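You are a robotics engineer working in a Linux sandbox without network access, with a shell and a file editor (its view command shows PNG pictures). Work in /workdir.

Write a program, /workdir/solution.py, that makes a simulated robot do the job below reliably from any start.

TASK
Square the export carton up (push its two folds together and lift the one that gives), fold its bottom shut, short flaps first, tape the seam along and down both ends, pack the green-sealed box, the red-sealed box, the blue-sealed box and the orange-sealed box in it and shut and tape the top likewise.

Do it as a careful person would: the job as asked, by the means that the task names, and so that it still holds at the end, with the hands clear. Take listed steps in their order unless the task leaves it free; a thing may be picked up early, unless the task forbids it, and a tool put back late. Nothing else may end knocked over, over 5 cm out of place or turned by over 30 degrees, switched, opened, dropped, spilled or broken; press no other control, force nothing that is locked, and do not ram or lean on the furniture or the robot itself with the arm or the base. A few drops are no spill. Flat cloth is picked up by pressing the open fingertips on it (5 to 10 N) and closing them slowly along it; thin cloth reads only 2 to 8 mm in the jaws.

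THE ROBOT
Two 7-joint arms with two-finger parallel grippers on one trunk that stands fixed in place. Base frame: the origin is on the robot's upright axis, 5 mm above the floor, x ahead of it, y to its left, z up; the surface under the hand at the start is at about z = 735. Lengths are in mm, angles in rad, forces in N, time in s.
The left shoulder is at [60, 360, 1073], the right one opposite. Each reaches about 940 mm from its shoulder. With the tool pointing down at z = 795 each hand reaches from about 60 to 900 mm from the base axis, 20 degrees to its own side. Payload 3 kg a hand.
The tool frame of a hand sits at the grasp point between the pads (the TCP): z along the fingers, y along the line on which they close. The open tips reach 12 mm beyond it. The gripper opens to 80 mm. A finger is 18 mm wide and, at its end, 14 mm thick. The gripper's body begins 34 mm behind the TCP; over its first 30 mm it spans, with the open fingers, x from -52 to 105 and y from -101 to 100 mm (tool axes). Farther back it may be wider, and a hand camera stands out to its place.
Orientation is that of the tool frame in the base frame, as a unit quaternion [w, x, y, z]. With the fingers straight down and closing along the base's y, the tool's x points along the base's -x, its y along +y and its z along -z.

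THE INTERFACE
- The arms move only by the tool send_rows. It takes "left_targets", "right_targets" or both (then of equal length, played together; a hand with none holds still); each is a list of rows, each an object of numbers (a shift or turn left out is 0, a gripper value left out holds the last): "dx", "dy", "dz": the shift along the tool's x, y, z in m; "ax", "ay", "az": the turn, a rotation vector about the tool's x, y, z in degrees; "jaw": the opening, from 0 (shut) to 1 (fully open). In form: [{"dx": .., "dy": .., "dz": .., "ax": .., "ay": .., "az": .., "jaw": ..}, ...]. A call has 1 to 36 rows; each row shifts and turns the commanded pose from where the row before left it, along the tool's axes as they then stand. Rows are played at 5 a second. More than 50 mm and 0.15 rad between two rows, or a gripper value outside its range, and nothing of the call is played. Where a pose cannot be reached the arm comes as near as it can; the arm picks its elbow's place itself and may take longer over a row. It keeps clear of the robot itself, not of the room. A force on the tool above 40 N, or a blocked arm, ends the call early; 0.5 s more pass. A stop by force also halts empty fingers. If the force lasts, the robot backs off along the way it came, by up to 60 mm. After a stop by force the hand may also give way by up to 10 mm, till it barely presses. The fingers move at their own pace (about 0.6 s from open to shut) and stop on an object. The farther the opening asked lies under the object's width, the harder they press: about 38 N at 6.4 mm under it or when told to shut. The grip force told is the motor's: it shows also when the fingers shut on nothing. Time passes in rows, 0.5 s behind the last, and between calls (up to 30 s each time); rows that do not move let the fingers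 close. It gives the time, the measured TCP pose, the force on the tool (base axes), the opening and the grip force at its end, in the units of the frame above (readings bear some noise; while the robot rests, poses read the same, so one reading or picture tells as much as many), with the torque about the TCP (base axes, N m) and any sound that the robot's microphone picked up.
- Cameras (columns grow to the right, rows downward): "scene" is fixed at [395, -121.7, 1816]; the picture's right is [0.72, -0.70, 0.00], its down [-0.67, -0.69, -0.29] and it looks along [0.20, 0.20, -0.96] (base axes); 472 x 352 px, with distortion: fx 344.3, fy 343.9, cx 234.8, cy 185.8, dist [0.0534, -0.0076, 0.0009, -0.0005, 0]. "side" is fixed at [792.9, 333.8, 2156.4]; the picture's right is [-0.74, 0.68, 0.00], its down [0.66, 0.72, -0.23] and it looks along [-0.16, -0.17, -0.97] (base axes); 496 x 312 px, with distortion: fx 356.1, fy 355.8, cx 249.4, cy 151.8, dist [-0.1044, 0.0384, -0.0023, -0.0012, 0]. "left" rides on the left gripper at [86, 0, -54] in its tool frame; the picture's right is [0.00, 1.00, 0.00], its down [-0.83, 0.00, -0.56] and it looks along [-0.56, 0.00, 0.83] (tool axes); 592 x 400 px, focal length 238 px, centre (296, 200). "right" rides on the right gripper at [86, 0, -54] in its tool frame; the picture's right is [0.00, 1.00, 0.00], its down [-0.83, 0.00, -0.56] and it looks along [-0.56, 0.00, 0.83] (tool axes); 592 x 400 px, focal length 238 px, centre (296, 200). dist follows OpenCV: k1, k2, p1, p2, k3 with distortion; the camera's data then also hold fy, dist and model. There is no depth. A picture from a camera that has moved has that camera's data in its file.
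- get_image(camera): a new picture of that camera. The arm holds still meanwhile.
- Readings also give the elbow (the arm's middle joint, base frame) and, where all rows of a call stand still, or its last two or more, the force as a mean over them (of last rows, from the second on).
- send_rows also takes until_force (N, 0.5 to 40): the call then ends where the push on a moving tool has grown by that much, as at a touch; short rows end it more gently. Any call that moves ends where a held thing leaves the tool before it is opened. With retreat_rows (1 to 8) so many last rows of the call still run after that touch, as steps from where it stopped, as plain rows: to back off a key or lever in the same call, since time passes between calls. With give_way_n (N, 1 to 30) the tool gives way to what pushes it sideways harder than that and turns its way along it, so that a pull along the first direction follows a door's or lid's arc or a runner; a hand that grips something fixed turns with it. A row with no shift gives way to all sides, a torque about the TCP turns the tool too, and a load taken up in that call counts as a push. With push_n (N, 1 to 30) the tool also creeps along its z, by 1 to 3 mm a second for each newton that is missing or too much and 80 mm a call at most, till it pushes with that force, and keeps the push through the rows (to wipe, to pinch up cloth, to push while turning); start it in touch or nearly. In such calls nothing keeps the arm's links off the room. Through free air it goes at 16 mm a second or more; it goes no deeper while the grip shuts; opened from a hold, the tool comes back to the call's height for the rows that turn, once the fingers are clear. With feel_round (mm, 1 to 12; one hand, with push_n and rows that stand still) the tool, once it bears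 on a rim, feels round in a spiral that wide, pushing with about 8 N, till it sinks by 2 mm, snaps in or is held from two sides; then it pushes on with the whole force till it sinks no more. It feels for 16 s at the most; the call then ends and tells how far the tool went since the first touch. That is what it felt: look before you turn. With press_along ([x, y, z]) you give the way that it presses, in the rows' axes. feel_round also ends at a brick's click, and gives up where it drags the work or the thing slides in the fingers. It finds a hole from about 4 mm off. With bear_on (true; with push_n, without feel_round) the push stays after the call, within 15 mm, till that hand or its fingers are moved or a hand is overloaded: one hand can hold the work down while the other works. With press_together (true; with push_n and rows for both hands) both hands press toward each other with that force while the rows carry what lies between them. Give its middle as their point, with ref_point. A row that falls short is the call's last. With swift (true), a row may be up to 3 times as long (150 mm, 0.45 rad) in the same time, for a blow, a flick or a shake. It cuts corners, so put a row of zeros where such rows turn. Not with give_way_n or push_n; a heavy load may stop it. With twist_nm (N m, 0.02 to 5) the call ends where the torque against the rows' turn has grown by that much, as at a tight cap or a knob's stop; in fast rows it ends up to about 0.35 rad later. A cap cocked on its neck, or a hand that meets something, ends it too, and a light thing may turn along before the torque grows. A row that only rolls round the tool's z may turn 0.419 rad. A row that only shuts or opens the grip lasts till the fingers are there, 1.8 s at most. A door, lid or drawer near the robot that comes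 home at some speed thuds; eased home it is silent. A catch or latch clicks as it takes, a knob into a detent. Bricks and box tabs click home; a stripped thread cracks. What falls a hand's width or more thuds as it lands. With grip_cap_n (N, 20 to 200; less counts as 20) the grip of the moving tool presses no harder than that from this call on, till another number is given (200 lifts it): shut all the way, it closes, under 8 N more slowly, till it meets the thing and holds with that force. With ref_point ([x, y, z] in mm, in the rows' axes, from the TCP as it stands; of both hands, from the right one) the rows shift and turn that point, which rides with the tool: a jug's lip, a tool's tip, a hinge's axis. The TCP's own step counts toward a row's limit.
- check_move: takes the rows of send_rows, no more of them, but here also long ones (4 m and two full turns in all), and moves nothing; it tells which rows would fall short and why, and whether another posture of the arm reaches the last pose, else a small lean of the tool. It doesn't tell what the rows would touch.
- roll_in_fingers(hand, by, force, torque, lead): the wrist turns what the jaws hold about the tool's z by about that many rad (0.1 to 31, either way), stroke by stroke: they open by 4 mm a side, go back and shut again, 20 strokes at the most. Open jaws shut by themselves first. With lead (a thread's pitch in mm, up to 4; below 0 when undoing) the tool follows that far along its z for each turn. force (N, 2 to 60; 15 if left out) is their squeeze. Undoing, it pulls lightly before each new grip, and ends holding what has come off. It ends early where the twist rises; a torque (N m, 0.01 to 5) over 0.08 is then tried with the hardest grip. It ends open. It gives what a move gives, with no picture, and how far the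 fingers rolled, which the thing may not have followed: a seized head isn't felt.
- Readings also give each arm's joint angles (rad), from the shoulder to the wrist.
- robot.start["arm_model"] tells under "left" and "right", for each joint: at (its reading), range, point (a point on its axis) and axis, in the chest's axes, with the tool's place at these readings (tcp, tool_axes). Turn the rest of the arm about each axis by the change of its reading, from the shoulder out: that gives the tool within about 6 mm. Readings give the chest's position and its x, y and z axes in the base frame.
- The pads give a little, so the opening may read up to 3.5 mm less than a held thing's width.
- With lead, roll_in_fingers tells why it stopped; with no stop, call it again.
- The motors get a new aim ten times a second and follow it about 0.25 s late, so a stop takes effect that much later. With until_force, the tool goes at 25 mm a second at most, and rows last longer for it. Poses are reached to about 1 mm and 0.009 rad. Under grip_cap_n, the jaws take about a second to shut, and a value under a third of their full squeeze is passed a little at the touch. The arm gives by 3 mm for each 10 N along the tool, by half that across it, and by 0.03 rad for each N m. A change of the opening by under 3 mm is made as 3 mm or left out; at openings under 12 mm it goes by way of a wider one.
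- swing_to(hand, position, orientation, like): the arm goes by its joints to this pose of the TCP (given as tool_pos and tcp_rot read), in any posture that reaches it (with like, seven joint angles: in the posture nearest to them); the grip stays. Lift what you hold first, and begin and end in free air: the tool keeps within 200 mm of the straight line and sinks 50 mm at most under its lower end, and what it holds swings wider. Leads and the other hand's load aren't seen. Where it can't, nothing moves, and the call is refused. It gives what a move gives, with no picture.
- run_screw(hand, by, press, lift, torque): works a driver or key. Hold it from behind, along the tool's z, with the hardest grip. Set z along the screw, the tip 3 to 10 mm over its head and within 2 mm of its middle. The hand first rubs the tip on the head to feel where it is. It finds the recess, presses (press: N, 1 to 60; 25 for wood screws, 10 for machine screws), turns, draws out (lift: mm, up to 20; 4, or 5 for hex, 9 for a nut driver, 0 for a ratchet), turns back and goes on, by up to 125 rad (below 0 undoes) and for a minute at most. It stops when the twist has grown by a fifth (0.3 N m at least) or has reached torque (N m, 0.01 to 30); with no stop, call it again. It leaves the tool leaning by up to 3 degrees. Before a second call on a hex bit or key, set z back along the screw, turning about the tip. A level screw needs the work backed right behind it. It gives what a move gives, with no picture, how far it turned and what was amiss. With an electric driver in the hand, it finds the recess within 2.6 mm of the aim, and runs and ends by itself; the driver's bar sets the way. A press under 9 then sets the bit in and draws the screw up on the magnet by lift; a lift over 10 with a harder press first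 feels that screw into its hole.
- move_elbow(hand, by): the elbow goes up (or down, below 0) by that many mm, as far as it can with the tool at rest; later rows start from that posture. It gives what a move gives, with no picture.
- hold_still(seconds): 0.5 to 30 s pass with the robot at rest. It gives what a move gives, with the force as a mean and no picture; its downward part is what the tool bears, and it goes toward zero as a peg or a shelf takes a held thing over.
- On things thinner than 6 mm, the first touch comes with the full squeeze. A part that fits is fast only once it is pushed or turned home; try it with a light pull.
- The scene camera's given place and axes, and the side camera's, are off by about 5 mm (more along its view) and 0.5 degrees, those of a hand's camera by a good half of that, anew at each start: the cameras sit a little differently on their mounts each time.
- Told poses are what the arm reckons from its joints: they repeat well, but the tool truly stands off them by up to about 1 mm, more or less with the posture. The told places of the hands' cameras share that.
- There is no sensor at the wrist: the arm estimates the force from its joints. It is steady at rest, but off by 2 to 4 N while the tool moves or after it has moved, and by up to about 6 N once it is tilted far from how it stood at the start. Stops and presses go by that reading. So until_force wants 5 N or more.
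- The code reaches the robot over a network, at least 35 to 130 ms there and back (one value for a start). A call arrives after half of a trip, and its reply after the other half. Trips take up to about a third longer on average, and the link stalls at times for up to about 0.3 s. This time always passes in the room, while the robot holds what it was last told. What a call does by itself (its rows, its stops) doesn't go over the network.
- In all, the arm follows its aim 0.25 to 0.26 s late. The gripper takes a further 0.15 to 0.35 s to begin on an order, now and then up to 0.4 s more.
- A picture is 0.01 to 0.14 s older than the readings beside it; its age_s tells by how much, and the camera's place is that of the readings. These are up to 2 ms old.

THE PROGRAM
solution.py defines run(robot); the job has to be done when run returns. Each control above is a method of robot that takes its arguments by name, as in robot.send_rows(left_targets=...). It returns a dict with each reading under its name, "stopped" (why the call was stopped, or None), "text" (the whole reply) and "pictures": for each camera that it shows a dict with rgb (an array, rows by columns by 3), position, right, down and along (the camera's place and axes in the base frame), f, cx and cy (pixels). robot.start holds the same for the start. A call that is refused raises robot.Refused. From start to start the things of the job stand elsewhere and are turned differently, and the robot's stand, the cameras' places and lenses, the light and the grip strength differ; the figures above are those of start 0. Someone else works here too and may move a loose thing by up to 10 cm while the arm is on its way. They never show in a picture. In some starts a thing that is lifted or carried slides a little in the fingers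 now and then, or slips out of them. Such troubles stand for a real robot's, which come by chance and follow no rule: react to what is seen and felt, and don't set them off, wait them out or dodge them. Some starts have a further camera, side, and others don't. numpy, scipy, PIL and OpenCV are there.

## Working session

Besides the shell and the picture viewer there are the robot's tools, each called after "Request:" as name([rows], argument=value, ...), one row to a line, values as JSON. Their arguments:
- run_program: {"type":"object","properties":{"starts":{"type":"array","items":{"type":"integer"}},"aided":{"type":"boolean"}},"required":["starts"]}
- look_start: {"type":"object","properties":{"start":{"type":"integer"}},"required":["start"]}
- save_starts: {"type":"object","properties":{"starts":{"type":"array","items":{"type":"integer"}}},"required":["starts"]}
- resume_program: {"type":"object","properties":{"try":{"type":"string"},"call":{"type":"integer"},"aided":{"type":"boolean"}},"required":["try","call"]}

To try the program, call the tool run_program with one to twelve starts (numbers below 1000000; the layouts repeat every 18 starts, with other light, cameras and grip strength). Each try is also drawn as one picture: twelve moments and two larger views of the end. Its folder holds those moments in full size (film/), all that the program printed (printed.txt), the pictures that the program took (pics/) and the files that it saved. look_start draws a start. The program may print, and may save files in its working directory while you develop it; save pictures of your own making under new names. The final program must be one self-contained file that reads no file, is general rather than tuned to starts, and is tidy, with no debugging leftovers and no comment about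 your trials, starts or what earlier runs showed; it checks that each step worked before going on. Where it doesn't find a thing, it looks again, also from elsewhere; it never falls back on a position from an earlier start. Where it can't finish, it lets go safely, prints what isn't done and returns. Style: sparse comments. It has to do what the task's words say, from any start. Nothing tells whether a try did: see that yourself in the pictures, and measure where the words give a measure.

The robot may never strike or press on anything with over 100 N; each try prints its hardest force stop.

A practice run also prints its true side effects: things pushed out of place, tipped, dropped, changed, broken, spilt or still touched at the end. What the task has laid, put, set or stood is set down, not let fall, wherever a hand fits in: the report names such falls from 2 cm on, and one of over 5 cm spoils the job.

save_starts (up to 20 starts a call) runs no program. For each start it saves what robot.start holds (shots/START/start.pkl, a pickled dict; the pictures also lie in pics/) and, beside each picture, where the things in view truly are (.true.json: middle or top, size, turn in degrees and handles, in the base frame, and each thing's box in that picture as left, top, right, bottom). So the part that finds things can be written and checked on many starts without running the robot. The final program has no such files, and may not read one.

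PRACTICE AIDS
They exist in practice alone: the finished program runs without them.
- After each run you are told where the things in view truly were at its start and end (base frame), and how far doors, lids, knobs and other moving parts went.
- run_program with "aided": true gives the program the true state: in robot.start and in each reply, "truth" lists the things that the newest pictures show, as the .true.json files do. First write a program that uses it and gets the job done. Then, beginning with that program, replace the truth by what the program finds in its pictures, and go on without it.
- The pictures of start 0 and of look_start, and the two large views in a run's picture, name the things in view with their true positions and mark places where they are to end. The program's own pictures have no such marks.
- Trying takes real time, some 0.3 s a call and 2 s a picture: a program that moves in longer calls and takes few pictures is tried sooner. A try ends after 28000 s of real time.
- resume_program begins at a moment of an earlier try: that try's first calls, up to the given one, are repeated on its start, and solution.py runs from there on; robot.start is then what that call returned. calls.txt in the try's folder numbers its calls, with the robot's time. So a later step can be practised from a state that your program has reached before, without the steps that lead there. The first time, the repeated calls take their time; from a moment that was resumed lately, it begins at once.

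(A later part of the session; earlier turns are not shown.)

```bash
cd /workdir && grep -E "^(24[6-9]|25[0-5]|37[2-6]) " runs/073_start7/q.txt | cut -c1-170; grep -E "^(30[4-9]|31[01]) " runs/073_start6/q.txt | cut -d']' -f4- | cut -c1-100; grep see_box runs/073_start7/log.txt | head -8
```

```text
246 send_rows stations 537.5 [21 -10 -1 121 12 72 -103][84 353 1399][516 163 1134] [26 -34 10 144 13 59 -33][-44 -396 1380][376 -103 1134]
249 swing_to tape 540.5 [21 -10 -1 121 12 72 -103][84 353 1399][516 163 1134] [26 3 0 110 12 71 -111][148 -317 1385][547 -82 1105]
250 swing_to tape 543.5 [37 -43 0 156 3 55 -11][-65 453 1360][343 139 1104] [26 3 0 110 12 71 -111][148 -317 1385][547 -82 1105]
251 send_rows tape 544.3 [37 -43 0 156 3 55 -11][-65 453 1360][343 138 1104] [26 3 0 110 12 71 -111][148 -317 1385][547 -82 1105]
254 swing_to stations 547.5 [37 -43 0 156 3 55 -11][-65 453 1360][343 138 1104] [36 -34 1 145 6 58 -29][-26 -422 1382][378 -106 1134]
255 swing_to stations 550.5 [21 -10 -1 121 13 71 -102][83 353 1399][514 161 1134] [36 -34 1 145 6 59 -29][-26 -422 1382][378 -106 1134]
373 send_rows fold_short_flaps 784.3 [12 -28 38 160 24 39 2][-39 329 1383][325 90 967] [45 17 -14 111 11 56 -128][194 -254 1351][562 -34 968]
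374 send_rows fold_short_flaps 791.7 [-34 -2 72 157 -29 4 40][114 301 1390][398 51 905] [42 21 -7 116 26 56 -134][206 -241 1340][491 4 905]
375 hold_still fold_short_flaps 820.3 [-34 -3 72 157 -29 4 40][113 301 1390][398 51 905] [42 21 -7 116 26 56 -134][206 -241 1340][491 4 905]
376 send_rows fold_short_flaps 825.8 [19 -31 7 156 17 48 -58][-31 380 1386][398 172 1039] [40 -8 -14 134 13 53 -88][99 -353 1397][489 -116 1039]
 [25 35 0 69 0 71 0][285 -253 1284][734 -39 1073]
 [25 40 0 65 0 71 0][300 -247 1264][749 -32 1052]
 [19 56 15 63 -34 46 -130][342 -241 1186][808 10 917]
 [19 59 14 62 -35 43 -129][348 -238 1166][810 11 880]
 [19 58 14 63 -36 42 -128][348 -239 1170][809 11 881]
 [19 55 15 63 -34 45 -130][342 -242 1188][808 10 918]
 [13 22 21 89 -27 53 -131][237 -289 1338][702 -17 1123]
* see_box p12 m0.91 green [684 -242 878 103] err [-0.7  0.3  0.2]
* see_box p12 m0.84 red [627 -252 878 103] err [-0.   0.3  0.2]
* see_box p12 m0.89 blue [571 -267 878 103] err [-0.2  0.2  0.2]
* see_box ? KeyError('orange')
* see_box p14 m1.00 green [684 -241 878 102] err [-0.4  0.4  0.2]
* see_box p14 m0.93 red [626 -252 878 103] err [-0.3  0.6  0.2]
* see_box p14 m0.77 blue [570 -266 878 103] err [1.2 0.8 0.2]
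* see_box p14 m0.86 orange [513 -278 878 103] err [-0.6  1.   0.2]
```

```bash
cd /workdir && ls && wc -l src/* && cat src/a_base.py src/b_move.py
```

```text
build.py
crop.py
dev
last.sh
lg.sh
logs.sh
mk.sh
mont.py
pics
runs
shots
sm.sh
solution.py
src
start0
v
wall.py
   80 src/a_base.py
  205 src/b_move.py
  164 src/c_see.py
   91 src/d_find.py
  100 src/e_poses.py
  137 src/f_room.py
  599 src/g_job.py
    9 src/h_run.py
  132 src/z_dev.py
 1517 total
"""Erect a flat carton, tape its bottom, pack four sealed boxes in it and tape its top.

Lengths are in mm and angles in degrees. A pose is (position, rotation matrix[, jaw opening]).
"""
import contextlib
import functools
import itertools
import re

import cv2
import numpy as np
from scipy import ndimage
from scipy.spatial.transform import Rotation

X, Y, Z = np.eye(3)
FLAT = np.array([1.0, 1.0, 0.0])
SIDES = {"left": 1, "right": -1}
SEALS = ("green", "red", "blue", "orange")

LENGTH, WIDTH, HEIGHT, FLAP, BOARD = 209.5, 149.5, 151.0, 75.0, 3.5
HALF_FLAT, FLAT_TOP = (LENGTH + WIDTH) / 2, 13.1
BOX_TOP = 130.0
TIP, PALM = 12.0, 34.0
CAMERA, CAMERA_VIEW = np.array([86.0, 0.0, -54.0]), np.array([-0.56, 0.0, 0.83])
RIM_OVER, RIM_UPRIGHT = FLAP + HEIGHT, HEIGHT + 1.2
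GUN_WRIST = -190.0
GUN_HUB, GUN_GRIP, GUN_ROLLER = np.array([[37.0, 9.8, 53.4], [-40.0, -17.5, 29.0], [141.5, -50.5, 29.0]])


class Trouble(Exception):
    """A step did not work."""


def require(condition, otherwise):
    if not condition:
        raise Trouble(otherwise)


def vec(*values):
    return np.array(values, float)


def unit(v):
    return v / np.linalg.norm(v)


def sin(angle):
    return np.sin(np.radians(angle))


def cos(angle):
    return np.cos(np.radians(angle))


def heading(v):
    return np.degrees(np.arctan2(v[1], v[0]))


def wrap(angle, period=360):
    return (angle + period / 2) % period - period / 2


def rot(axis, angle):
    return Rotation.from_rotvec(axis * np.radians(angle)).as_matrix()


def frame(z, x):
    z = unit(z)
    x = unit(x - z * (z @ x))
    return np.c_[x, np.cross(z, x), z]


def grid(*axes):
    return np.array(list(itertools.product(*axes)), float)


def raised(pose, by):
    return (pose[0] + Z * by,) + tuple(pose[1:])


# ---------------------------------------------------------------- moving

class Site:
    """A frame that stands on the table."""

    def __init__(self, x=0.0, y=0.0, turn=0.0, z=0.0):
        self.origin, self.axes = vec(x, y, z), rot(Z, turn)

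    def world(self, points):
        return self.origin + points @ self.axes.T

    def local(self, points):
        return (points - self.origin) @ self.axes

    def pose(self, pose):
        return (self.world(pose[0]), self.axes @ pose[1]) + tuple(pose[2:])


class ArmModel:
    def __init__(self, start, hand):
        model, chest = start["arm_model"][hand], vec(*start["chest position"])
        self.rest, self.limits = vec(*model["at"]), np.array(model["range"]).T
        self.points, self.axes = np.array(model["point"]) + chest, np.array([unit(vec(*a)) for a in model["axis"]])
        self.tool, self.tool_axes = vec(*model["tcp"]) + chest, np.array(model["tool_axes"]).T
        self.roll_sign = np.sign(self.axes[6] @ self.tool_axes[:, 2])

    def forward(self, joints):
        turn, shift, points, axes = np.eye(3), np.zeros(3), [], []
        steps = Rotation.from_rotvec(self.axes * (joints - self.rest)[:, None]).as_matrix()
        for point, axis, step in zip(self.points, self.axes, steps):
            points.append(turn @ point + shift)
            axes.append(turn @ axis)
            shift, turn = shift + turn @ (point - step @ point), turn @ step
        return turn @ self.tool + shift, turn @ self.tool_axes, np.array(points), np.array(axes)

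    def posture(self, pose, wrist=None):
        """Joint angles for the pose, and the degrees left to the nearest limit (below 0: no reach).

        The elbow is up, unless the last joint's angle is given.
        """
        bearing = heading(pose[0] - 200 * pose[1][:, 2] - self.points[0]) * self.axes[0, 2]
        if wrist is None:
            joints, free = np.radians(vec(bearing, 0, 0, 115, 0, 60, 0)), np.arange(7) != 2
            level = self.forward(joints)[1].T @ pose[1]
            joints[6] = self.roll_sign * np.arctan2(level[1, 0] - level[0, 1], level[0, 0] + level[1, 1])
        else:
            joints, free = np.radians(vec(bearing, 30, 0, 125, 0, 5, wrist)), np.arange(7) != 6
        for _ in range(25):
            tool, turn, points, axes = self.forward(joints)
            miss = np.r_[(pose[0] - tool) / 300, Rotation.from_matrix(pose[1] @ turn.T).as_rotvec()]
            slopes = np.r_[np.cross(axes, tool - points).T / 300, axes.T] * free
            step = slopes.T @ np.linalg.solve(slopes @ slopes.T + 1e-3 * np.eye(6), miss)
            joints += step / max(1, abs(step).max() / 0.4)
            if abs(miss).max() < 1e-3:
                break
        middle = self.limits[:, 6].mean()
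        joints[6] = middle + wrap(joints[6] - middle, 2 * np.pi)
        spare = np.degrees(np.r_[joints - self.limits[0], self.limits[1] - joints, joints[3] - 0.6].min())
        return joints, spare if abs(miss).max() < 0.005 else -20 - 100 * abs(miss).max()

    def lifted(self, pose, height):
        """The pose at no less than this height, drawn in towards the shoulder as far as the arm's length demands."""
        place = np.maximum(pose[0], (-np.inf, -np.inf, height))
        arm = place - 210 * pose[1][:, 2] - self.points[0]
        excess = np.linalg.norm(arm) - 760 if place[2] > pose[0][2] else 0
        return place - 1.2 * max(excess, 0) * unit(arm * FLAT), pose[1]


class Slipped(Trouble):
    """A held thing left the fingers."""


class Hands:
    def __init__(self, robot):
        self.robot, self.reply = robot, robot.start
        self.models = {hand: ArmModel(robot.start, hand) for hand in SIDES}
        self.aim = {hand: self.pose(hand) for hand in SIDES}
        self.loaded = set()
        self.heard = ""

    def read(self, hand, name):
        return np.array(self.reply[f"{hand}_{name}"], float)

    def pose(self, hand):
        return self.read(hand, "tool_pos"), Rotation.from_quat(np.roll(self.read(hand, "tcp_rot"), -1)).as_matrix()

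    def jaw(self, hand):
        return float(self.read(hand, "gripper_width"))

    def wait(self, seconds):
        self.reply = self.robot.hold_still(seconds=seconds)

    def paths(self, ways, step, turn):
        """Cut the hands' waypoints into equally many short steps; rolls go the way the wrist allows."""
        paths = {hand: [self.aim[hand]] for hand in ways}
        wrists = {hand: model.roll_sign * (self.read(hand, "joint angles")[6] - model.limits[:, 6].mean())
                  for hand, model in self.models.items()}
        for i in range(max(map(len, ways.values()))):
            legs, count = {}, 1
            for hand, way in ways.items():
                start, goal = paths[hand][-1], way[min(i, len(way) - 1)]
                change = start[1].T @ goal[1]
                lean = np.cross(Z, change[:, 2])
                lean *= np.arctan2(np.linalg.norm(lean), change[2, 2]) / (np.linalg.norm(lean) + 1e-12)
                roll = (Rotation.from_rotvec(-lean) * Rotation.from_matrix(change)).as_rotvec()[2]
                if abs(roll) > 0.6 and abs(wrists[hand] + roll) > np.pi:
                    roll -= 2 * np.pi * np.sign(roll)
                wrists[hand] += roll
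                legs[hand] = start, goal, lean, roll
                count = max(count, np.linalg.norm(goal[0] - start[0]) / step,
                            np.degrees(np.linalg.norm(lean + roll * Z)) / turn)
            for hand, (start, goal, lean, roll) in legs.items():
                for part in np.linspace(0, 1, int(np.ceil(count - 1e-6)) + 1)[1:]:
                    change = Rotation.from_rotvec(lean * part) * Rotation.from_rotvec(Z * roll * part)
                    paths[hand].append((start[0] + (goal[0] - start[0]) * part, start[1] @ change.as_matrix()) + goal[2:])
        return {hand: path[1:] for hand, path in paths.items()}

    def rows(self, hand, path):
        rows = []
        for before, pose in zip([self.aim[hand]] + path, path):
            shift = (pose[0] - before[0]) @ before[1] / 1000
            turn = np.degrees(Rotation.from_matrix(before[1].T @ pose[1]).as_rotvec())
            values = np.r_[shift, turn, np.clip(pose[2:], 0, 80) / 80].tolist()
            rows.append(dict(zip(("dx", "dy", "dz", "ax", "ay", "az", "jaw"), values)))
        return rows

    def move(self, site=Site(), left=None, right=None, step=35, turn=7, **options):
        """Go through poses given in the site's frame. Tells whether an awaited touch ended the move."""
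        ways = {hand: [site.pose(pose) for pose in (way if isinstance(way, list) else [way])]
                for hand, way in zip(SIDES, (left, right)) if way is not None}
        paths = self.paths(ways, step, turn)
        done, total, may_go_on = 0, max(map(len, paths.values())), step <= 10 and "until_force" not in options
        while done < total:
            parts = {hand: path[done:done + 36] for hand, path in paths.items()}
            targets = {f"{hand}_targets": self.rows(hand, part) for hand, part in parts.items()}
            self.reply = self.robot.send_rows(**targets, **options)
            self.heard += self.reply["text"].partition("heard:")[2].split("\n")[0]
            stop = self.reply["stopped"]
            self.aim.update({hand: self.pose(hand) if stop else part[-1][:2] for hand, part in parts.items()})
            if not stop:
                self.check_arrival(paths)
                done += 36
            elif "left the tool" in stop:
                if any(f"({hand} hand)" in stop for hand in self.loaded):
                    raise Slipped(stop)
                done += int(re.search(r"\d+", stop).group())
            elif "until_force" in options and "as was asked" in stop:
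                return True
            elif "passed its limit" in stop and may_go_on:
                done, may_go_on = done + int(re.search(r"\d+", stop).group()), False
            else:
                self.aim = {hand: self.pose(hand) for hand in SIDES}
                raise Trouble(stop)
        return False

    def check_arrival(self, hands):
        for hand in hands:
            give = 8 + 0.6 * np.linalg.norm(self.read(hand, "force"))
            if np.linalg.norm(self.pose(hand)[0] - self.aim[hand][0]) > give:
                raise Trouble(f"the {hand} hand fell short of its pose")

    def swing(self, hand, pose, wrist=None):
        """Go through free air by the joints, so that the elbow ends where it should."""
        joints = self.models[hand].posture(pose, wrist)[0]
        if abs(joints - self.read(hand, "joint angles")).max() > 0.2:
            with contextlib.suppress(self.robot.Refused):
                self.reply = self.robot.swing_to(hand=hand, position=pose[0].tolist(), like=joints.tolist(),
                                                 orientation=np.roll(Rotation.from_matrix(pose[1]).as_quat(), 1).tolist())
                stop = self.reply["stopped"]
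                self.aim[hand] = self.pose(hand) if stop else pose[:2]
                return require(not stop, stop)
        return self.move(**{hand: pose[:2]})

    def rise(self, height, hands=SIDES, **pace):
        ways = {hand: [raised(self.aim[hand], min(50, height - self.aim[hand][0][2])),
                       self.models[hand].lifted(self.aim[hand], height)]
                for hand in hands if self.aim[hand][0][2] < height - 5}
        if ways:
            self.move(**ways, **pace)

    def travel(self, site, height, **goals):
        """Rise to a height over the table, go across and come down to the goals."""
        def room_for(hand):
            return min(np.linalg.norm(goals[hand][0] - pose[0]) for other, pose in self.aim.items() if other != hand)

        goals, height = {hand: site.pose(goal) for hand, goal in goals.items()}, site.origin[2] + height
        self.rise(height, goals)
        for hand in sorted(goals, key=room_for, reverse=True):
            self.swing(hand, self.models[hand].lifted(goals[hand], height))
        self.move(**goals)

    def grip(self, hand, force):
        self.move(**{hand: self.aim[hand] + (0,)}, grip_cap_n=force)
        self.loaded.add(hand)
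        return self.jaw(hand)

    def release(self, hand, jaw):
        self.loaded.discard(hand)
        self.move(**{hand: [self.aim[hand] + (jaw,)] * 4})


def both(pose_for):
    return {hand: pose_for(side) for hand, side in SIDES.items()}
```

```bash
cd /workdir && cat src/c_see.py
```

```text
# ---------------------------------------------------------------- seeing

COLOUR_BLEED = 0.8


class Eye:
    """What has been learnt about one hand camera: its colour cast and how it sits on its mount."""

    def __init__(self):
        self.gain = None
        self.mount = np.zeros(6)


class Shot:
    """A hand camera's picture, white-balanced on the blue table."""

    def __init__(self, picture, eye, hand):
        self.eye = eye
        self.place = vec(*picture["position"])
        self.axes = np.c_[picture["right"], picture["down"], picture["along"]]
        self.focal, self.middle = picture["f"], vec(picture["cx"], picture["cy"]) - 0.5
        rgb = cv2.GaussianBlur(np.asarray(picture["rgb"], np.float32), (0, 0), 0.7) + 8
        if eye.gain is None:
            ratio = rgb[..., 0] / rgb[..., 2]
            table = np.median(rgb[ratio < np.percentile(ratio, 40)], axis=0)
            eye.gain = np.float32(vec(0.85, 1.0, 1.14) * table[1] / table)
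        self.rgb = rgb * eye.gain
        red, green, blue = np.log(self.rgb).transpose(2, 0, 1)
        self.warm, self.green, self.light = red - blue, green - (red + blue) / 2, green
        self.masks = {"brown": np.clip((self.warm + 0.3) / 0.7, 0, 1), "red": np.clip(self.green / -0.33, 0, 1)}
        self.open = np.zeros(rgb.shape[:2], np.float32)
        self.open[2:-14, 2:-2] = 1
        position, turn, jaw = hand
        finger = np.r_[grid((-12, 11), (-3, 17), (-8, 13)), grid((-14, 14), (2, 31), (-36,))] + Y * jaw / 2
        for side in (1, -1):
            corners = self.pixels(position + finger * vec(1, side, 1) @ turn.T)
            cv2.fillConvexPoly(self.open, cv2.convexHull(np.int32(corners)), 0)

    def pixels(self, points, mount=None):
        mount = self.eye.mount if mount is None else mount
        seen = (points - self.place) @ self.axes - mount[:3]
        seen = seen @ Rotation.from_rotvec(np.radians(mount[3:])).as_matrix()
        return seen[..., :2] / np.maximum(seen[..., 2:], 1) * self.focal + self.middle

    def at(self, image, points):
        return sample(image, self.pixels(points))


def sample(image, pixels):
    return ndimage.map_coordinates(image, [pixels[..., 1], pixels[..., 0]], order=1)


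def block(low, high):
    corners = grid(*zip(low, high))
    return corners[[[0, 1, 3, 2], [4, 5, 7, 6], [0, 1, 5, 4], [2, 3, 7, 6], [0, 2, 6, 4], [1, 3, 7, 5]]]


def carton_faces(corner, flaps):
    """Both faces of all panels; x along the long walls, y to the top. Flaps: bottom, then top; long first."""
    slant = WIDTH * vec(cos(corner), 0, sin(corner))
    folds = np.array([0 * X, LENGTH * X, LENGTH * X + slant, slant]) - (LENGTH * X + slant) / 2
    faces = []
    for i in range(4):
        a, b = folds[i], folds[(i + 1) % 4]
        along = unit(b - a)
        out = vec(along[2], 0, -along[0])
        a, b = a + out * BOARD / 2, b + out * BOARD / 2
        hinge = HEIGHT / 2 - BOARD * (i % 2)
        panels = [(a - Y * hinge, b - Y * hinge, 2 * hinge * Y, out)]
        for end, fold in ((-Y, flaps[i]), (Y, flaps[4 + i])):
            panels.append((a + end * hinge + along * BOARD, b + end * hinge - along * BOARD,
                           FLAP * (end * cos(fold) - out * sin(fold)), out * cos(fold) + end * sin(fold)))
        for p, q, span, normal in panels:
            faces += [np.array([p, q, q + span, p + span]) + normal * BOARD * half for half in (0.5, -0.5)]
    return np.array(faces)


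def rim_points(faces):
    steps = np.linspace(0.08, 0.92, 7)[:, None]
    edges = np.roll(faces, -1, axis=1) - faces
    return faces[:, :, None] + edges[:, :, None] * steps


def outline(shot, faces):
    """Which rim points of the faces lie on their silhouette, and the outward normals there."""
    points = rim_points(faces)
    rays = faces - shot.place - shot.axes @ shot.eye.mount[:3]
    planes = np.cross(rays, np.roll(rays, -1, axis=1))
    planes *= -np.sign(np.einsum("fek,fk->fe", planes, rays.mean(axis=1)))[..., None]
    planes /= np.linalg.norm(planes, axis=-1, keepdims=True) + 1e-9
    sight = points - (faces - rays)[0, 0]
    keep = sight @ shot.axes[:, 2] > 20
    for aside in (0.001, 0.016):
        beside = sight / np.linalg.norm(sight, axis=-1, keepdims=True) + planes[:, :, None] * aside
        keep[keep] = ~(np.einsum("nk,fek->nfe", beside[keep], planes) < 0).all(axis=-1).any(axis=-1)
    normals = (planes @ shot.axes)[..., :2]
    normals /= np.linalg.norm(normals, axis=-1, keepdims=True) + 1e-9
    return keep, np.broadcast_to(normals[:, :, None], points.shape[:3] + (2,))[keep]


def search(shots, colour, model, guess, reach, turns, step=12):
    """The shift and turn of the guess (x, y, heading, ...) whose silhouette best frames the colour."""
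    steps = np.arange(-(reach // step), reach // step + 1) * step
    shifts = grid(steps, steps, (0,))
    masks = [cv2.GaussianBlur(np.float32(shot.masks[colour] > 0.7) * shot.open, (0, 0), 3) for shot in shots]
    found = []
    for turn in turns:
        state = vec(*guess)
        state[2] += turn
        faces, score = model(state), 0
        for shot, mask in zip(shots, masks):
            keep, normals = outline(shot, faces)
            pixels = shot.pixels(rim_points(faces)[keep][::2] + shifts[:, None])
            inside, outside = (sample(mask, pixels + normals[::2] * by) for by in (-4, 6))
            score = score + (inside - outside).mean(axis=1)
        state[:2] += shifts[score.argmax(), :2]
        found.append((score.max(), state))
    return max(found, key=lambda entry: entry[0])[1]


def find_edges(shot, colour, faces, reach):
    keep, normals = outline(shot, faces)
    pixels = shot.pixels(rim_points(faces)[keep])
    offsets = np.arange(-reach - 3, reach + 3.1, 0.25)
    profile = sample(shot.masks[colour], pixels[:, None] + normals[:, None] * offsets[:, None])
    drop = (profile[:, 8:-16] - profile[:, 16:-8]) * (profile[:, :-24] > 0.7) * (profile[:, 24:] < 0.62)
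    edges = pixels + normals * (offsets[12 + drop.argmax(axis=1), None] - COLOUR_BLEED)
    visible = sample(shot.open, pixels) > 0.99
    good = visible & (drop.max(axis=1) > 0.15) & (sample(shot.open, edges + 2 * normals) > 0.99)
    keep[keep] = good
    return keep, normals[good], edges[good], visible.sum()


def fit(shots, colour, model, guess, spread, eyes=()):
    """Lay the model's silhouette on the colour's edges. Gives its state and the share of it that matches.

    The mounts of the given eyes are fitted along with it and returned behind the state.
    """
    count = len(guess)
    prior = np.r_[guess, np.zeros(6 * len(eyes))]
    spread = np.r_[spread, [2, 2, 3, 0.25, 0.25, 0.25] * len(eyes)]
    state, free = prior.copy(), np.flatnonzero(spread)

    def misses(values, edges):
        points = rim_points(model(values[:count]))
        mounts = dict(zip(eyes, values[count:].reshape(-1, 6)))
        return np.concatenate([((shot.pixels(points[keep], mounts.get(shot.eye)) - found) * normals).sum(axis=1)
                               for shot, (keep, normals, found, _) in zip(shots, edges)])

    for reach in (14, 10, 7, 5, 5, 5):
        edges = [find_edges(shot, colour, model(state[:count]), reach) for shot in shots]
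        miss = misses(state, edges)
        if len(miss) < 12:
            return state, 0.0
        slopes = np.array([misses(state + np.eye(len(state))[i] * 0.02, edges) - miss for i in free]).T / 0.02
        change = np.zeros(len(free))
        for scale in np.geomspace(reach / 2, reach / 7, 4):
            weighted = slopes.T * 0.5 / (1 + ((miss + slopes @ change) / scale) ** 2)
            change = -np.linalg.solve(weighted @ slopes + np.diag(spread[free] ** -2.0),
                                      weighted @ miss + (state - prior)[free] / spread[free] ** 2)
        state[free] += change
    return state, (abs(misses(state, edges)) < 1.5).sum() / sum(entry[3] for entry in edges)
```

```bash
cd /workdir && cat src/d_find.py src/e_poses.py src/f_room.py
```

```text
def gun_faces():
    """The red parts of the tape gun: the hub of the roll and the handle."""
    ring = np.array([GUN_HUB + 35.7 * vec(cos(a), sin(a), 0) for a in range(0, 360, 30)])
    hub = [ring[[i, i + 1, 10 - i, 11 - i]] for i in range(5)]
    return np.concatenate([hub] + [block((x, -26.5, 14), (x + 31, -8.7, 44)) for x in np.arange(-149.5, -30, 31)])


def slot_depth(shots, state):
    """How dark the slots are that a flat carton in this state would show."""
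    lines = grid(np.arange(-12, 13) + (WIDTH - LENGTH) / 2, np.r_[-140:-84:5, 85:141:5], (11,))
    lines = (lines @ rot(Z, state[2]).T + state[[0, 1, 3]]).reshape(25, 2, -1, 3)
    across = np.array([shot.at(shot.light, lines).mean(axis=2) for shot in shots])
    brown = np.array([shot.at(shot.masks["brown"] * shot.open, lines).mean(axis=(0, 2)) for shot in shots])
    return ((np.minimum(across[:, :-10], across[:, 10:]) - across[:, 5:-5]).max(axis=1) * (brown > 0.8)).sum()


def seal_mask(shot, seal):
    tint = {"green": shot.green / 0.4, "red": shot.green / -0.3, "blue": (shot.warm + 0.3) / -0.3,
            "orange": (shot.warm - 2 * abs(shot.green)) / 0.7}[seal]
    return np.clip(tint, 0, 1) * shot.open


def find_box(shots, seal, near, reach, headings=range(0, 180, 10)):
    """Middle of the box's top, its heading and how well it matches (0 to 1)."""
    spots = grid(np.arange(-77.5, 78, 5), np.arange(-17.5, 18, 5), (0,))
    top, middle = abs(spots[:, 1]) < 12, abs(spots[:, 0]) < 25
    spots[:, 1] *= 1.25
    tints = [seal_mask(shot, seal) for shot in shots]
    whites = [np.clip(1.3 - (abs(shot.warm) + abs(shot.green)) * 4, 0, 1) * shot.open for shot in shots]

    def best(places, turns):
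        found = []
        for turn in turns:
            points, score = places[:, None] + spots @ rot(Z, turn).T, 0
            for shot, tint, white in zip(shots, tints, whites):
                pixels = shot.pixels(points)
                ends, sides = pixels[:, top & ~middle], pixels[:, ~top & ~middle]
                contrast = sample(shot.light, ends).mean(axis=1) - sample(shot.light, sides).mean(axis=1)
                score = score + (sample(tint, pixels[:, top & middle]).mean(axis=1) * sample(white, ends).mean(axis=1)
                                 * np.tanh(np.maximum(contrast + 0.1, 0) * 2))
            found.append((places[score.argmax()], turn, score.max() / len(shots)))
        return max(found, key=lambda entry: entry[2])

    steps = np.arange(-reach, reach + 1, 6)
    places = near + grid(steps, steps, (0,))
    tinted = sum(shot.at(cv2.blur(tint, (5, 5)), places) for shot, tint in zip(shots, tints))
    place, turn, _ = best(places[np.argsort(-tinted)[:300]], headings)
    steps = np.arange(-5, 6, 2)
    return best(place + grid(steps, steps, (0,)), turn + steps)


def fit_box(shot, top, turn):
    ends = np.array([block((23 * side, -12.5, 0), (82.5 * side, 12.5, 0))[4] for side in (1, -1)])

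    def model(state):
        return Site(*state, top[2]).world(ends)

    guess, palest = vec(*top[:2], turn), shot.rgb.min(axis=2)
    shot.masks["white"] = np.clip(2 * palest / shot.at(palest, model(guess).mean(axis=1)).mean() - 1, 0, 1)
    state = fit([shot], "white", model, guess, (4, 4, 3))[0]
    return vec(*state[:2], top[2]), state[2]


def carton_model(lie, table):
    """State: x, y, heading, corner angle, height error and the eight flaps' folds."""
    def model(state):
        corner = state[3]
        axes, height = {"flat": (np.eye(3), BOARD + WIDTH / 2 * sin(corner)),
                        "lying": (rot(Y, corner - 180), BOARD + LENGTH / 2 * sin(corner)),
                        "over": (rot(X, -90), RIM_OVER - HEIGHT / 2),
                        "upright": (rot(X, 90), RIM_UPRIGHT - HEIGHT / 2)}[lie]
        return Site(*state[:3], table + height + state[4]).world(carton_faces(corner, state[5:]) @ axes.T)

    return model


def slid_gun(points, droop, slide):
    """Where points of the gun are once it has drooped about the grip and slid along its handle."""
    return GUN_GRIP + (points - GUN_GRIP + slide * X) @ rot(Y, droop).T


def find_gun_slide(shot, place):
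    """Droop, slide and match (0 to 1) of the held gun's hub; place maps the unslid gun to the room."""
    rings = GUN_HUB + np.array([[radius * vec(cos(a), sin(a), 0) for a in range(140, 280, 8)]
                                for radius in (31, 34, 35.5, 38.5, 40, 43)])
    slides = grid(np.arange(-6, 50, 0.7), np.arange(-20, 21))
    red = shot.at(np.float32(shot.green < -0.08), place(np.array([slid_gun(rings, *slide) for slide in slides])))
    score = (red[:, :3] - red[:, 3:]).mean(axis=(1, 2))
    return *slides[score > score.max() - 0.02].mean(axis=0), score.max()


# ---------------------------------------------------------------- hand poses, each in its thing's frame

def leaning(out, lean):
    """Fingers down, with the wrist leant and the camera turned towards out."""
    return frame(-Z * cos(lean) - out * sin(lean), out)


def viewing(target, out, lean, distance):
    turn = leaning(out, lean)
    return target - turn @ (CAMERA + distance * CAMERA_VIEW), turn, 80


def slope(angle):
    return vec(cos(angle), 0, sin(angle))


def pusher(fold, lean):
    """Both open fingers against the fold that stays on the table."""
    turn = leaning(X, -lean)
    return fold + (16 * sin(lean) + lean ** 2 / 600) * Z - turn @ vec(9, 0, TIP), turn, 80


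def lifter(point, lean, jaw):
    """Jaws astride the fold that rises, the outer fingertip at the point."""
    turn = frame(-slope(90 - lean), Y)
    return point - turn @ vec(0, jaw / 2, TIP), turn, jaw


def astride(fold, corner, rise, lean, jaw):
    """One fingertip on each of the two walls that meet in the fold; the long one rises by rise."""
    short, long = -slope(corner + rise), -slope(rise)
    short_face, long_face = BOARD * slope(corner + rise - 90), BOARD * slope(rise + 90)
    depth = np.linalg.lstsq(np.c_[short, -long], jaw * slope(-lean) - short_face + long_face, rcond=None)[0][0]
    return lifter(fold + depth * short + short_face, lean, jaw)


def tipping(edge, angle):
    """Pinching the upper flap of a sleeve that lies along y and is tipped up about its far lower edge."""
    turn = rot(-X, angle)
    return edge + turn @ vec(0, -276, LENGTH + 1.5 * BOARD), turn @ frame(Y, X)


def station(out, rim):
    return out * 150 + (rim + 160) * Z, leaning(out, 12), 80


def on_flap(hinge, out, fold, radius, lean, inside=False, back=0):
    turn = leaning(out, lean)
    face, up = out * cos(fold) + Z * sin(fold), Z * cos(fold) - out * sin(fold)
    if not inside and fold < -lean:
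        return hinge + FLAP * up + BOARD * face + turn @ vec(9 + back, 0, FLAP - radius - TIP), turn, 60
    face, back = (-face, back) if inside else (face, back + BOARD)
    return hinge + radius * up + back * face + turn @ vec(9 * np.sign(face @ turn[:, 0]), 0, -TIP), turn, 60


def in_long_flap(rim, side, fold, back=0):
    return on_flap(vec(0, side * WIDTH / 2, rim), side * Y, fold, 62, np.interp(fold, (-40, 0), (20, 14)), True, back)


def on_long_flap(rim, side, fold, back=0):
    radius = np.interp(fold, (-50, 0, 30, 90), (62, 52, 54, 42))
    lean = np.interp(fold, (-15, 0, 40, 90), (0, 5, 18, 25))
    return on_flap(vec(-20 * side, side * WIDTH / 2, rim), side * Y, fold, radius, lean, back=back)


def on_short_flap(rim, side, fold, back=0):
    radius, lean = np.interp(fold, (50, 135, 165), (60, 40, 32)), np.interp(fold, (20, 100, 150), (6, 22, 12))
    return on_flap(vec(-side * LENGTH / 2, 0, rim - BOARD), -side * X, fold, radius, lean, back=back)


def on_long_wall(rim, side, inside, gap):
    return on_flap(vec(0, side * WIDTH / 2, rim), side * Y, 0, -13, 12 if inside else 20, inside, gap)[:2] + (20,)


def holding_down(point, bearing, lean):
    turn = leaning(rot(Z, bearing) @ X, lean)
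    return point - turn @ vec(9, 0, TIP), turn, 80


def squeezing(side, middle, roll, gap):
    """The left hand lies level and rolls the carton; the right one is its pivot."""
    wall = WIDTH / 2 + BOARD + gap
    if side < 0:
        turn = leaning(-Y, 45)
        return middle - wall * Y - turn @ vec(-9, 0, TIP), turn, 0
    camera, dip = rot(Y, roll) @ -Z, -6 * cos(roll)
    turn = frame(-Y * cos(dip) - camera * sin(dip), camera)
    return middle + (wall + abs(9 * sin(dip))) * Y - turn @ (TIP * Z), turn, 60


def on_gun(droop=0, slide=0):
    return GUN_GRIP - slide * X, leaning(X, -16 - droop)


def rolling(roller, steep, hold=on_gun()):
    """Holding the gun upright over the seam, its roller at the given point and its handle rising by steep."""
    gun = frame(Y, -slope(steep))
    return roller + gun @ (hold[0] - GUN_ROLLER) + 2.5 * Z, gun @ hold[1]


# ---------------------------------------------------------------- choosing places to work

HAND_BALLS = np.r_[grid((0,), (-45, 45), (-5,), (15,)), grid((0,), (-75, -38, 0, 38, 75), (-60, -78), (27,)),
                   [[-38, 0, -55, 20], [88, 0, -60, 21], [0, 0, -135, 48], [0, 0, -215, 70]]]
GUN_PARTS = ((-154, -30, 0), (-20, -5, 46)), ((-25, -46, 0), (92, 65, 58)), ((80, -63, 0), (154, 10, 58))
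STAND_PART = (-97, -120, 0), (97, 120, BOX_TOP)


def hand_balls(poses):
    return np.concatenate([np.c_[pose[0] + HAND_BALLS[:, :3] @ pose[1].T, HAND_BALLS[:, 3]] for pose in poses])


def slab_balls(half_length, half_width, height):
    return grid(np.linspace(-half_length, half_length, 13), np.linspace(-half_width, half_width, 11), (height,), (0,))


FLAT_BALLS = slab_balls(HALF_FLAT, HEIGHT / 2 + FLAP, 8)


class Room:
    """The table's front edge, the wall at its left and what stands on it."""

    def __init__(self, shots, table, carton, gun, stand):
        self.table = table
        self.blocks = [(gun, *part) for part in GUN_PARTS] + [(stand, *STAND_PART)]
        self.corner = vec(150, -600)
        cells = grid(np.arange(150, 1150, 10), np.arange(-600, 1000, 10), (table,)).reshape(100, 160, 3)
        known = [carton] + [site.world(block(vec(*low) - 15, vec(*high) + 15)) for site, low, high in self.blocks]
        bare, other = np.zeros((2, 100, 160), bool)
        for shot in shots:
            view = shot.open.copy()
            for faces in known:
                cv2.fillConvexPoly(view, cv2.convexHull(np.int32(shot.pixels(faces.reshape(-1, 3)))), 0)
            seen, warm = shot.at(view, cells) > 0.99, shot.at(cv2.blur(shot.warm, (5, 5)), cells)
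            bare |= seen & (warm < -0.19)
            other |= seen & (warm > -0.1)
        bare = ndimage.binary_opening(bare, iterations=2)
        pieces = ndimage.label(bare | ~other)[0]
        top = cells[bare & (pieces == np.bincount(pieces[bare]).argmax())]
        sides = min((rot(Z, turn)[:, :2] * vec(-1, 1) for turn in range(-15, 16)),
                    key=lambda normals: ((top - vec(650, 100, 0)) @ normals).max(axis=0).sum())
        self.front, self.wall = ((normal, (top @ normal).max()) for normal in sides.T)
        other &= ~bare & (self.within(self.front, cells) > 40) & (self.within(self.wall, cells) > 40)
        self.others = ndimage.distance_transform_edt(~ndimage.binary_opening(other, iterations=2)) * 10

    @staticmethod
    def within(border, points):
        return border[1] - points @ border[0]

    def clearance(self, balls, places):
        """The least gap round balls (x, y, z, radius) that are set down at each place (x, y, heading)."""
        turns = Rotation.from_rotvec(np.radians(places[:, 2:]) * Z).as_matrix()
        points = balls[:, :3] @ turns.transpose(0, 2, 1) + (places * FLAT + self.table * Z)[:, None]
        cell = np.clip(np.int32(np.round((points[..., :2] - self.corner) / 10)), 0, np.array(self.others.shape) - 1)
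        gaps = [self.within(self.wall, points) + 10, self.others[cell[..., 0], cell[..., 1]] + 0.25 * balls[:, 2]]
        for site, low, high in self.blocks:
            outside = np.maximum(low - site.local(points), site.local(points) - high)
            gaps.append(np.linalg.norm(np.maximum(outside, 0), axis=-1)
                        + np.minimum(outside[..., :2].max(axis=-1), 0) * (outside[..., 2] <= 0))
        return (np.min(gaps, axis=0) - balls[:, 3]).min(axis=1)


def best_place(room, models, places, balls, poses, worth):
    """The place that leaves most room round the hands and at the joints' limits."""
    balls = np.r_[balls, hand_balls(poses["left"] + poses["right"])]
    worth = worth - 30 * np.exp(-room.clearance(balls, places) / 8)
    best, best_worth = places[0], -np.inf
    for i in np.argsort(-worth)[:120]:
        if worth[i] <= best_worth:
            break
        site = Site(*places[i], room.table)
        spare = min(models[hand].posture(site.pose(pose))[1] for hand in SIDES for pose in poses[hand])
        if worth[i] - 30 * np.exp(-spare / 5) > best_worth:
            best, best_worth = places[i], worth[i] - 30 * np.exp(-spare / 5)
    return best


def opening_place(room, models, here):
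    places = np.r_[[here], grid(np.arange(440, 660, 20), np.arange(0, 300, 20), (here[2], -138, -125, -110))]
    places = places[(room.within(room.front, places * FLAT) > 140) & (abs(places[:, 2] + 114) < 31)]
    poses = {"left": [pusher(-HALF_FLAT * X, 5), pusher(-100 * X, 40), pusher(-150 * X + 100 * Z, 20)],
             "right": [lifter(vec(HALF_FLAT + 10, 0, 8), 12, 60), lifter(vec(HALF_FLAT, 0, 14), 25, 56),
                       lifter(vec(HALF_FLAT, 0, 280), 34, 28)]}
    change = abs(places - here)
    effort = np.linalg.norm(change, axis=1) / 150 + 3 * change.any(axis=1) + 2 * (change[:, 2] > 0)
    return best_place(room, models, places, FLAT_BALLS, poses, -effort)


def slide_via(room, here, goal):
    """Where to slide the flat carton, unturned, so that both legs of its way to the goal are clear."""
    vias = np.r_[[here, (*goal[:2], here[2])], here + grid(range(-180, 61, 30), range(-120, 121, 30), (0,))]
    ways = np.concatenate([np.linspace(here, vias, 8), np.linspace(vias, goal, 8)])
    gaps = room.clearance(FLAT_BALLS, ways.reshape(-1, 3)).reshape(16, -1)
    cost = np.exp(-gaps / 8).sum(axis=0) + np.linalg.norm(np.diff(ways, axis=0), axis=2).sum(axis=0) / 300
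    if goal[2] != here[2]:
        cost += np.exp((75 - gaps[8]) / 25) / 3
    cost[2:] += 0.3
    return vias[cost.argmin()]


def dragging_hands(room, here, goal):
    """One fingertip on the carton's middle to shift it, or two on its flaps to turn it as well."""
    if goal[2] == here[2]:
        return {"left": (TIP * Z, leaning(rot(Z, 150 - here[2]) @ X, 0), 0)}
    way = np.linspace(here, goal, 5)
    choices = []
    for spots in itertools.permutations(grid((-125, -70, 70, 125), (-110, 110), (TIP,)), 2):
        across = spots[0] - spots[1]
        apart = min((rot(Z, place[2]) @ across)[1] for place in way)
        poses = {hand: (spot, leaning(side * unit(across), 4), 0) for (hand, side), spot in zip(SIDES.items(), spots)}
        gap = room.clearance(hand_balls(poses.values()), way).min()
        choices.append((min(apart, 230) + 6 * min(gap, 20) - Site(*here).world(spots[1])[0] / 10, poses))
    return max(choices, key=lambda choice: choice[0])[1]


def squaring_place(room, models, work):
    places = grid(np.arange(410, 560, 15), np.arange(0, 260, 15), (work[2] - 155,))
    places = places[room.within(room.front, places * FLAT) > 50]
    poses = {"left": [tipping(vec(-75, 149 - back, 0), 0) for back in (0, 50)],
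             "right": [lifter(vec(15, 0, 350), 0, 30), lifter(vec(15, 0, 145), 0, 30)]}
    balls = np.r_[slab_balls(170, 155, 60), slab_balls(160, 155, 10)]
    return best_place(room, models, places, balls, poses, -np.linalg.norm((places - work + 60 * X)[:, :2], axis=1) / 100)


def work_place(room, models):
    places = grid(np.arange(450, 561, 15), np.arange(40, 261, 20), np.arange(-32, -11, 4))
    places = places[room.within(room.front, places * FLAT) > 135]
    poses = both(lambda side: [squeezing(side, 128 * Z, 0, 20), squeezing(side, 101 * Z, 180, 20),
                               raised(on_short_flap(RIM_OVER, side, 0, 15), 45),
                               on_short_flap(RIM_UPRIGHT, side, 0, 15), in_long_flap(RIM_UPRIGHT, side, -90)])
    poses["left"] += [rolling(vec(x, 0, rim - 68), steep) for rim in (RIM_OVER, RIM_UPRIGHT)
                      for x, steep in ((-126, 98), (118, 42))]
    poses["left"] += [Site(turn=-155).pose(tipping(-106 * Y, 36)), rolling(vec(160, 120, RIM_UPRIGHT - 20), 58)]
    poses["right"].append(holding_down(vec(0, -62, RIM_OVER), -90, 45))
    return best_place(room, models, places, slab_balls(110, 80, 10), poses, 0)
```

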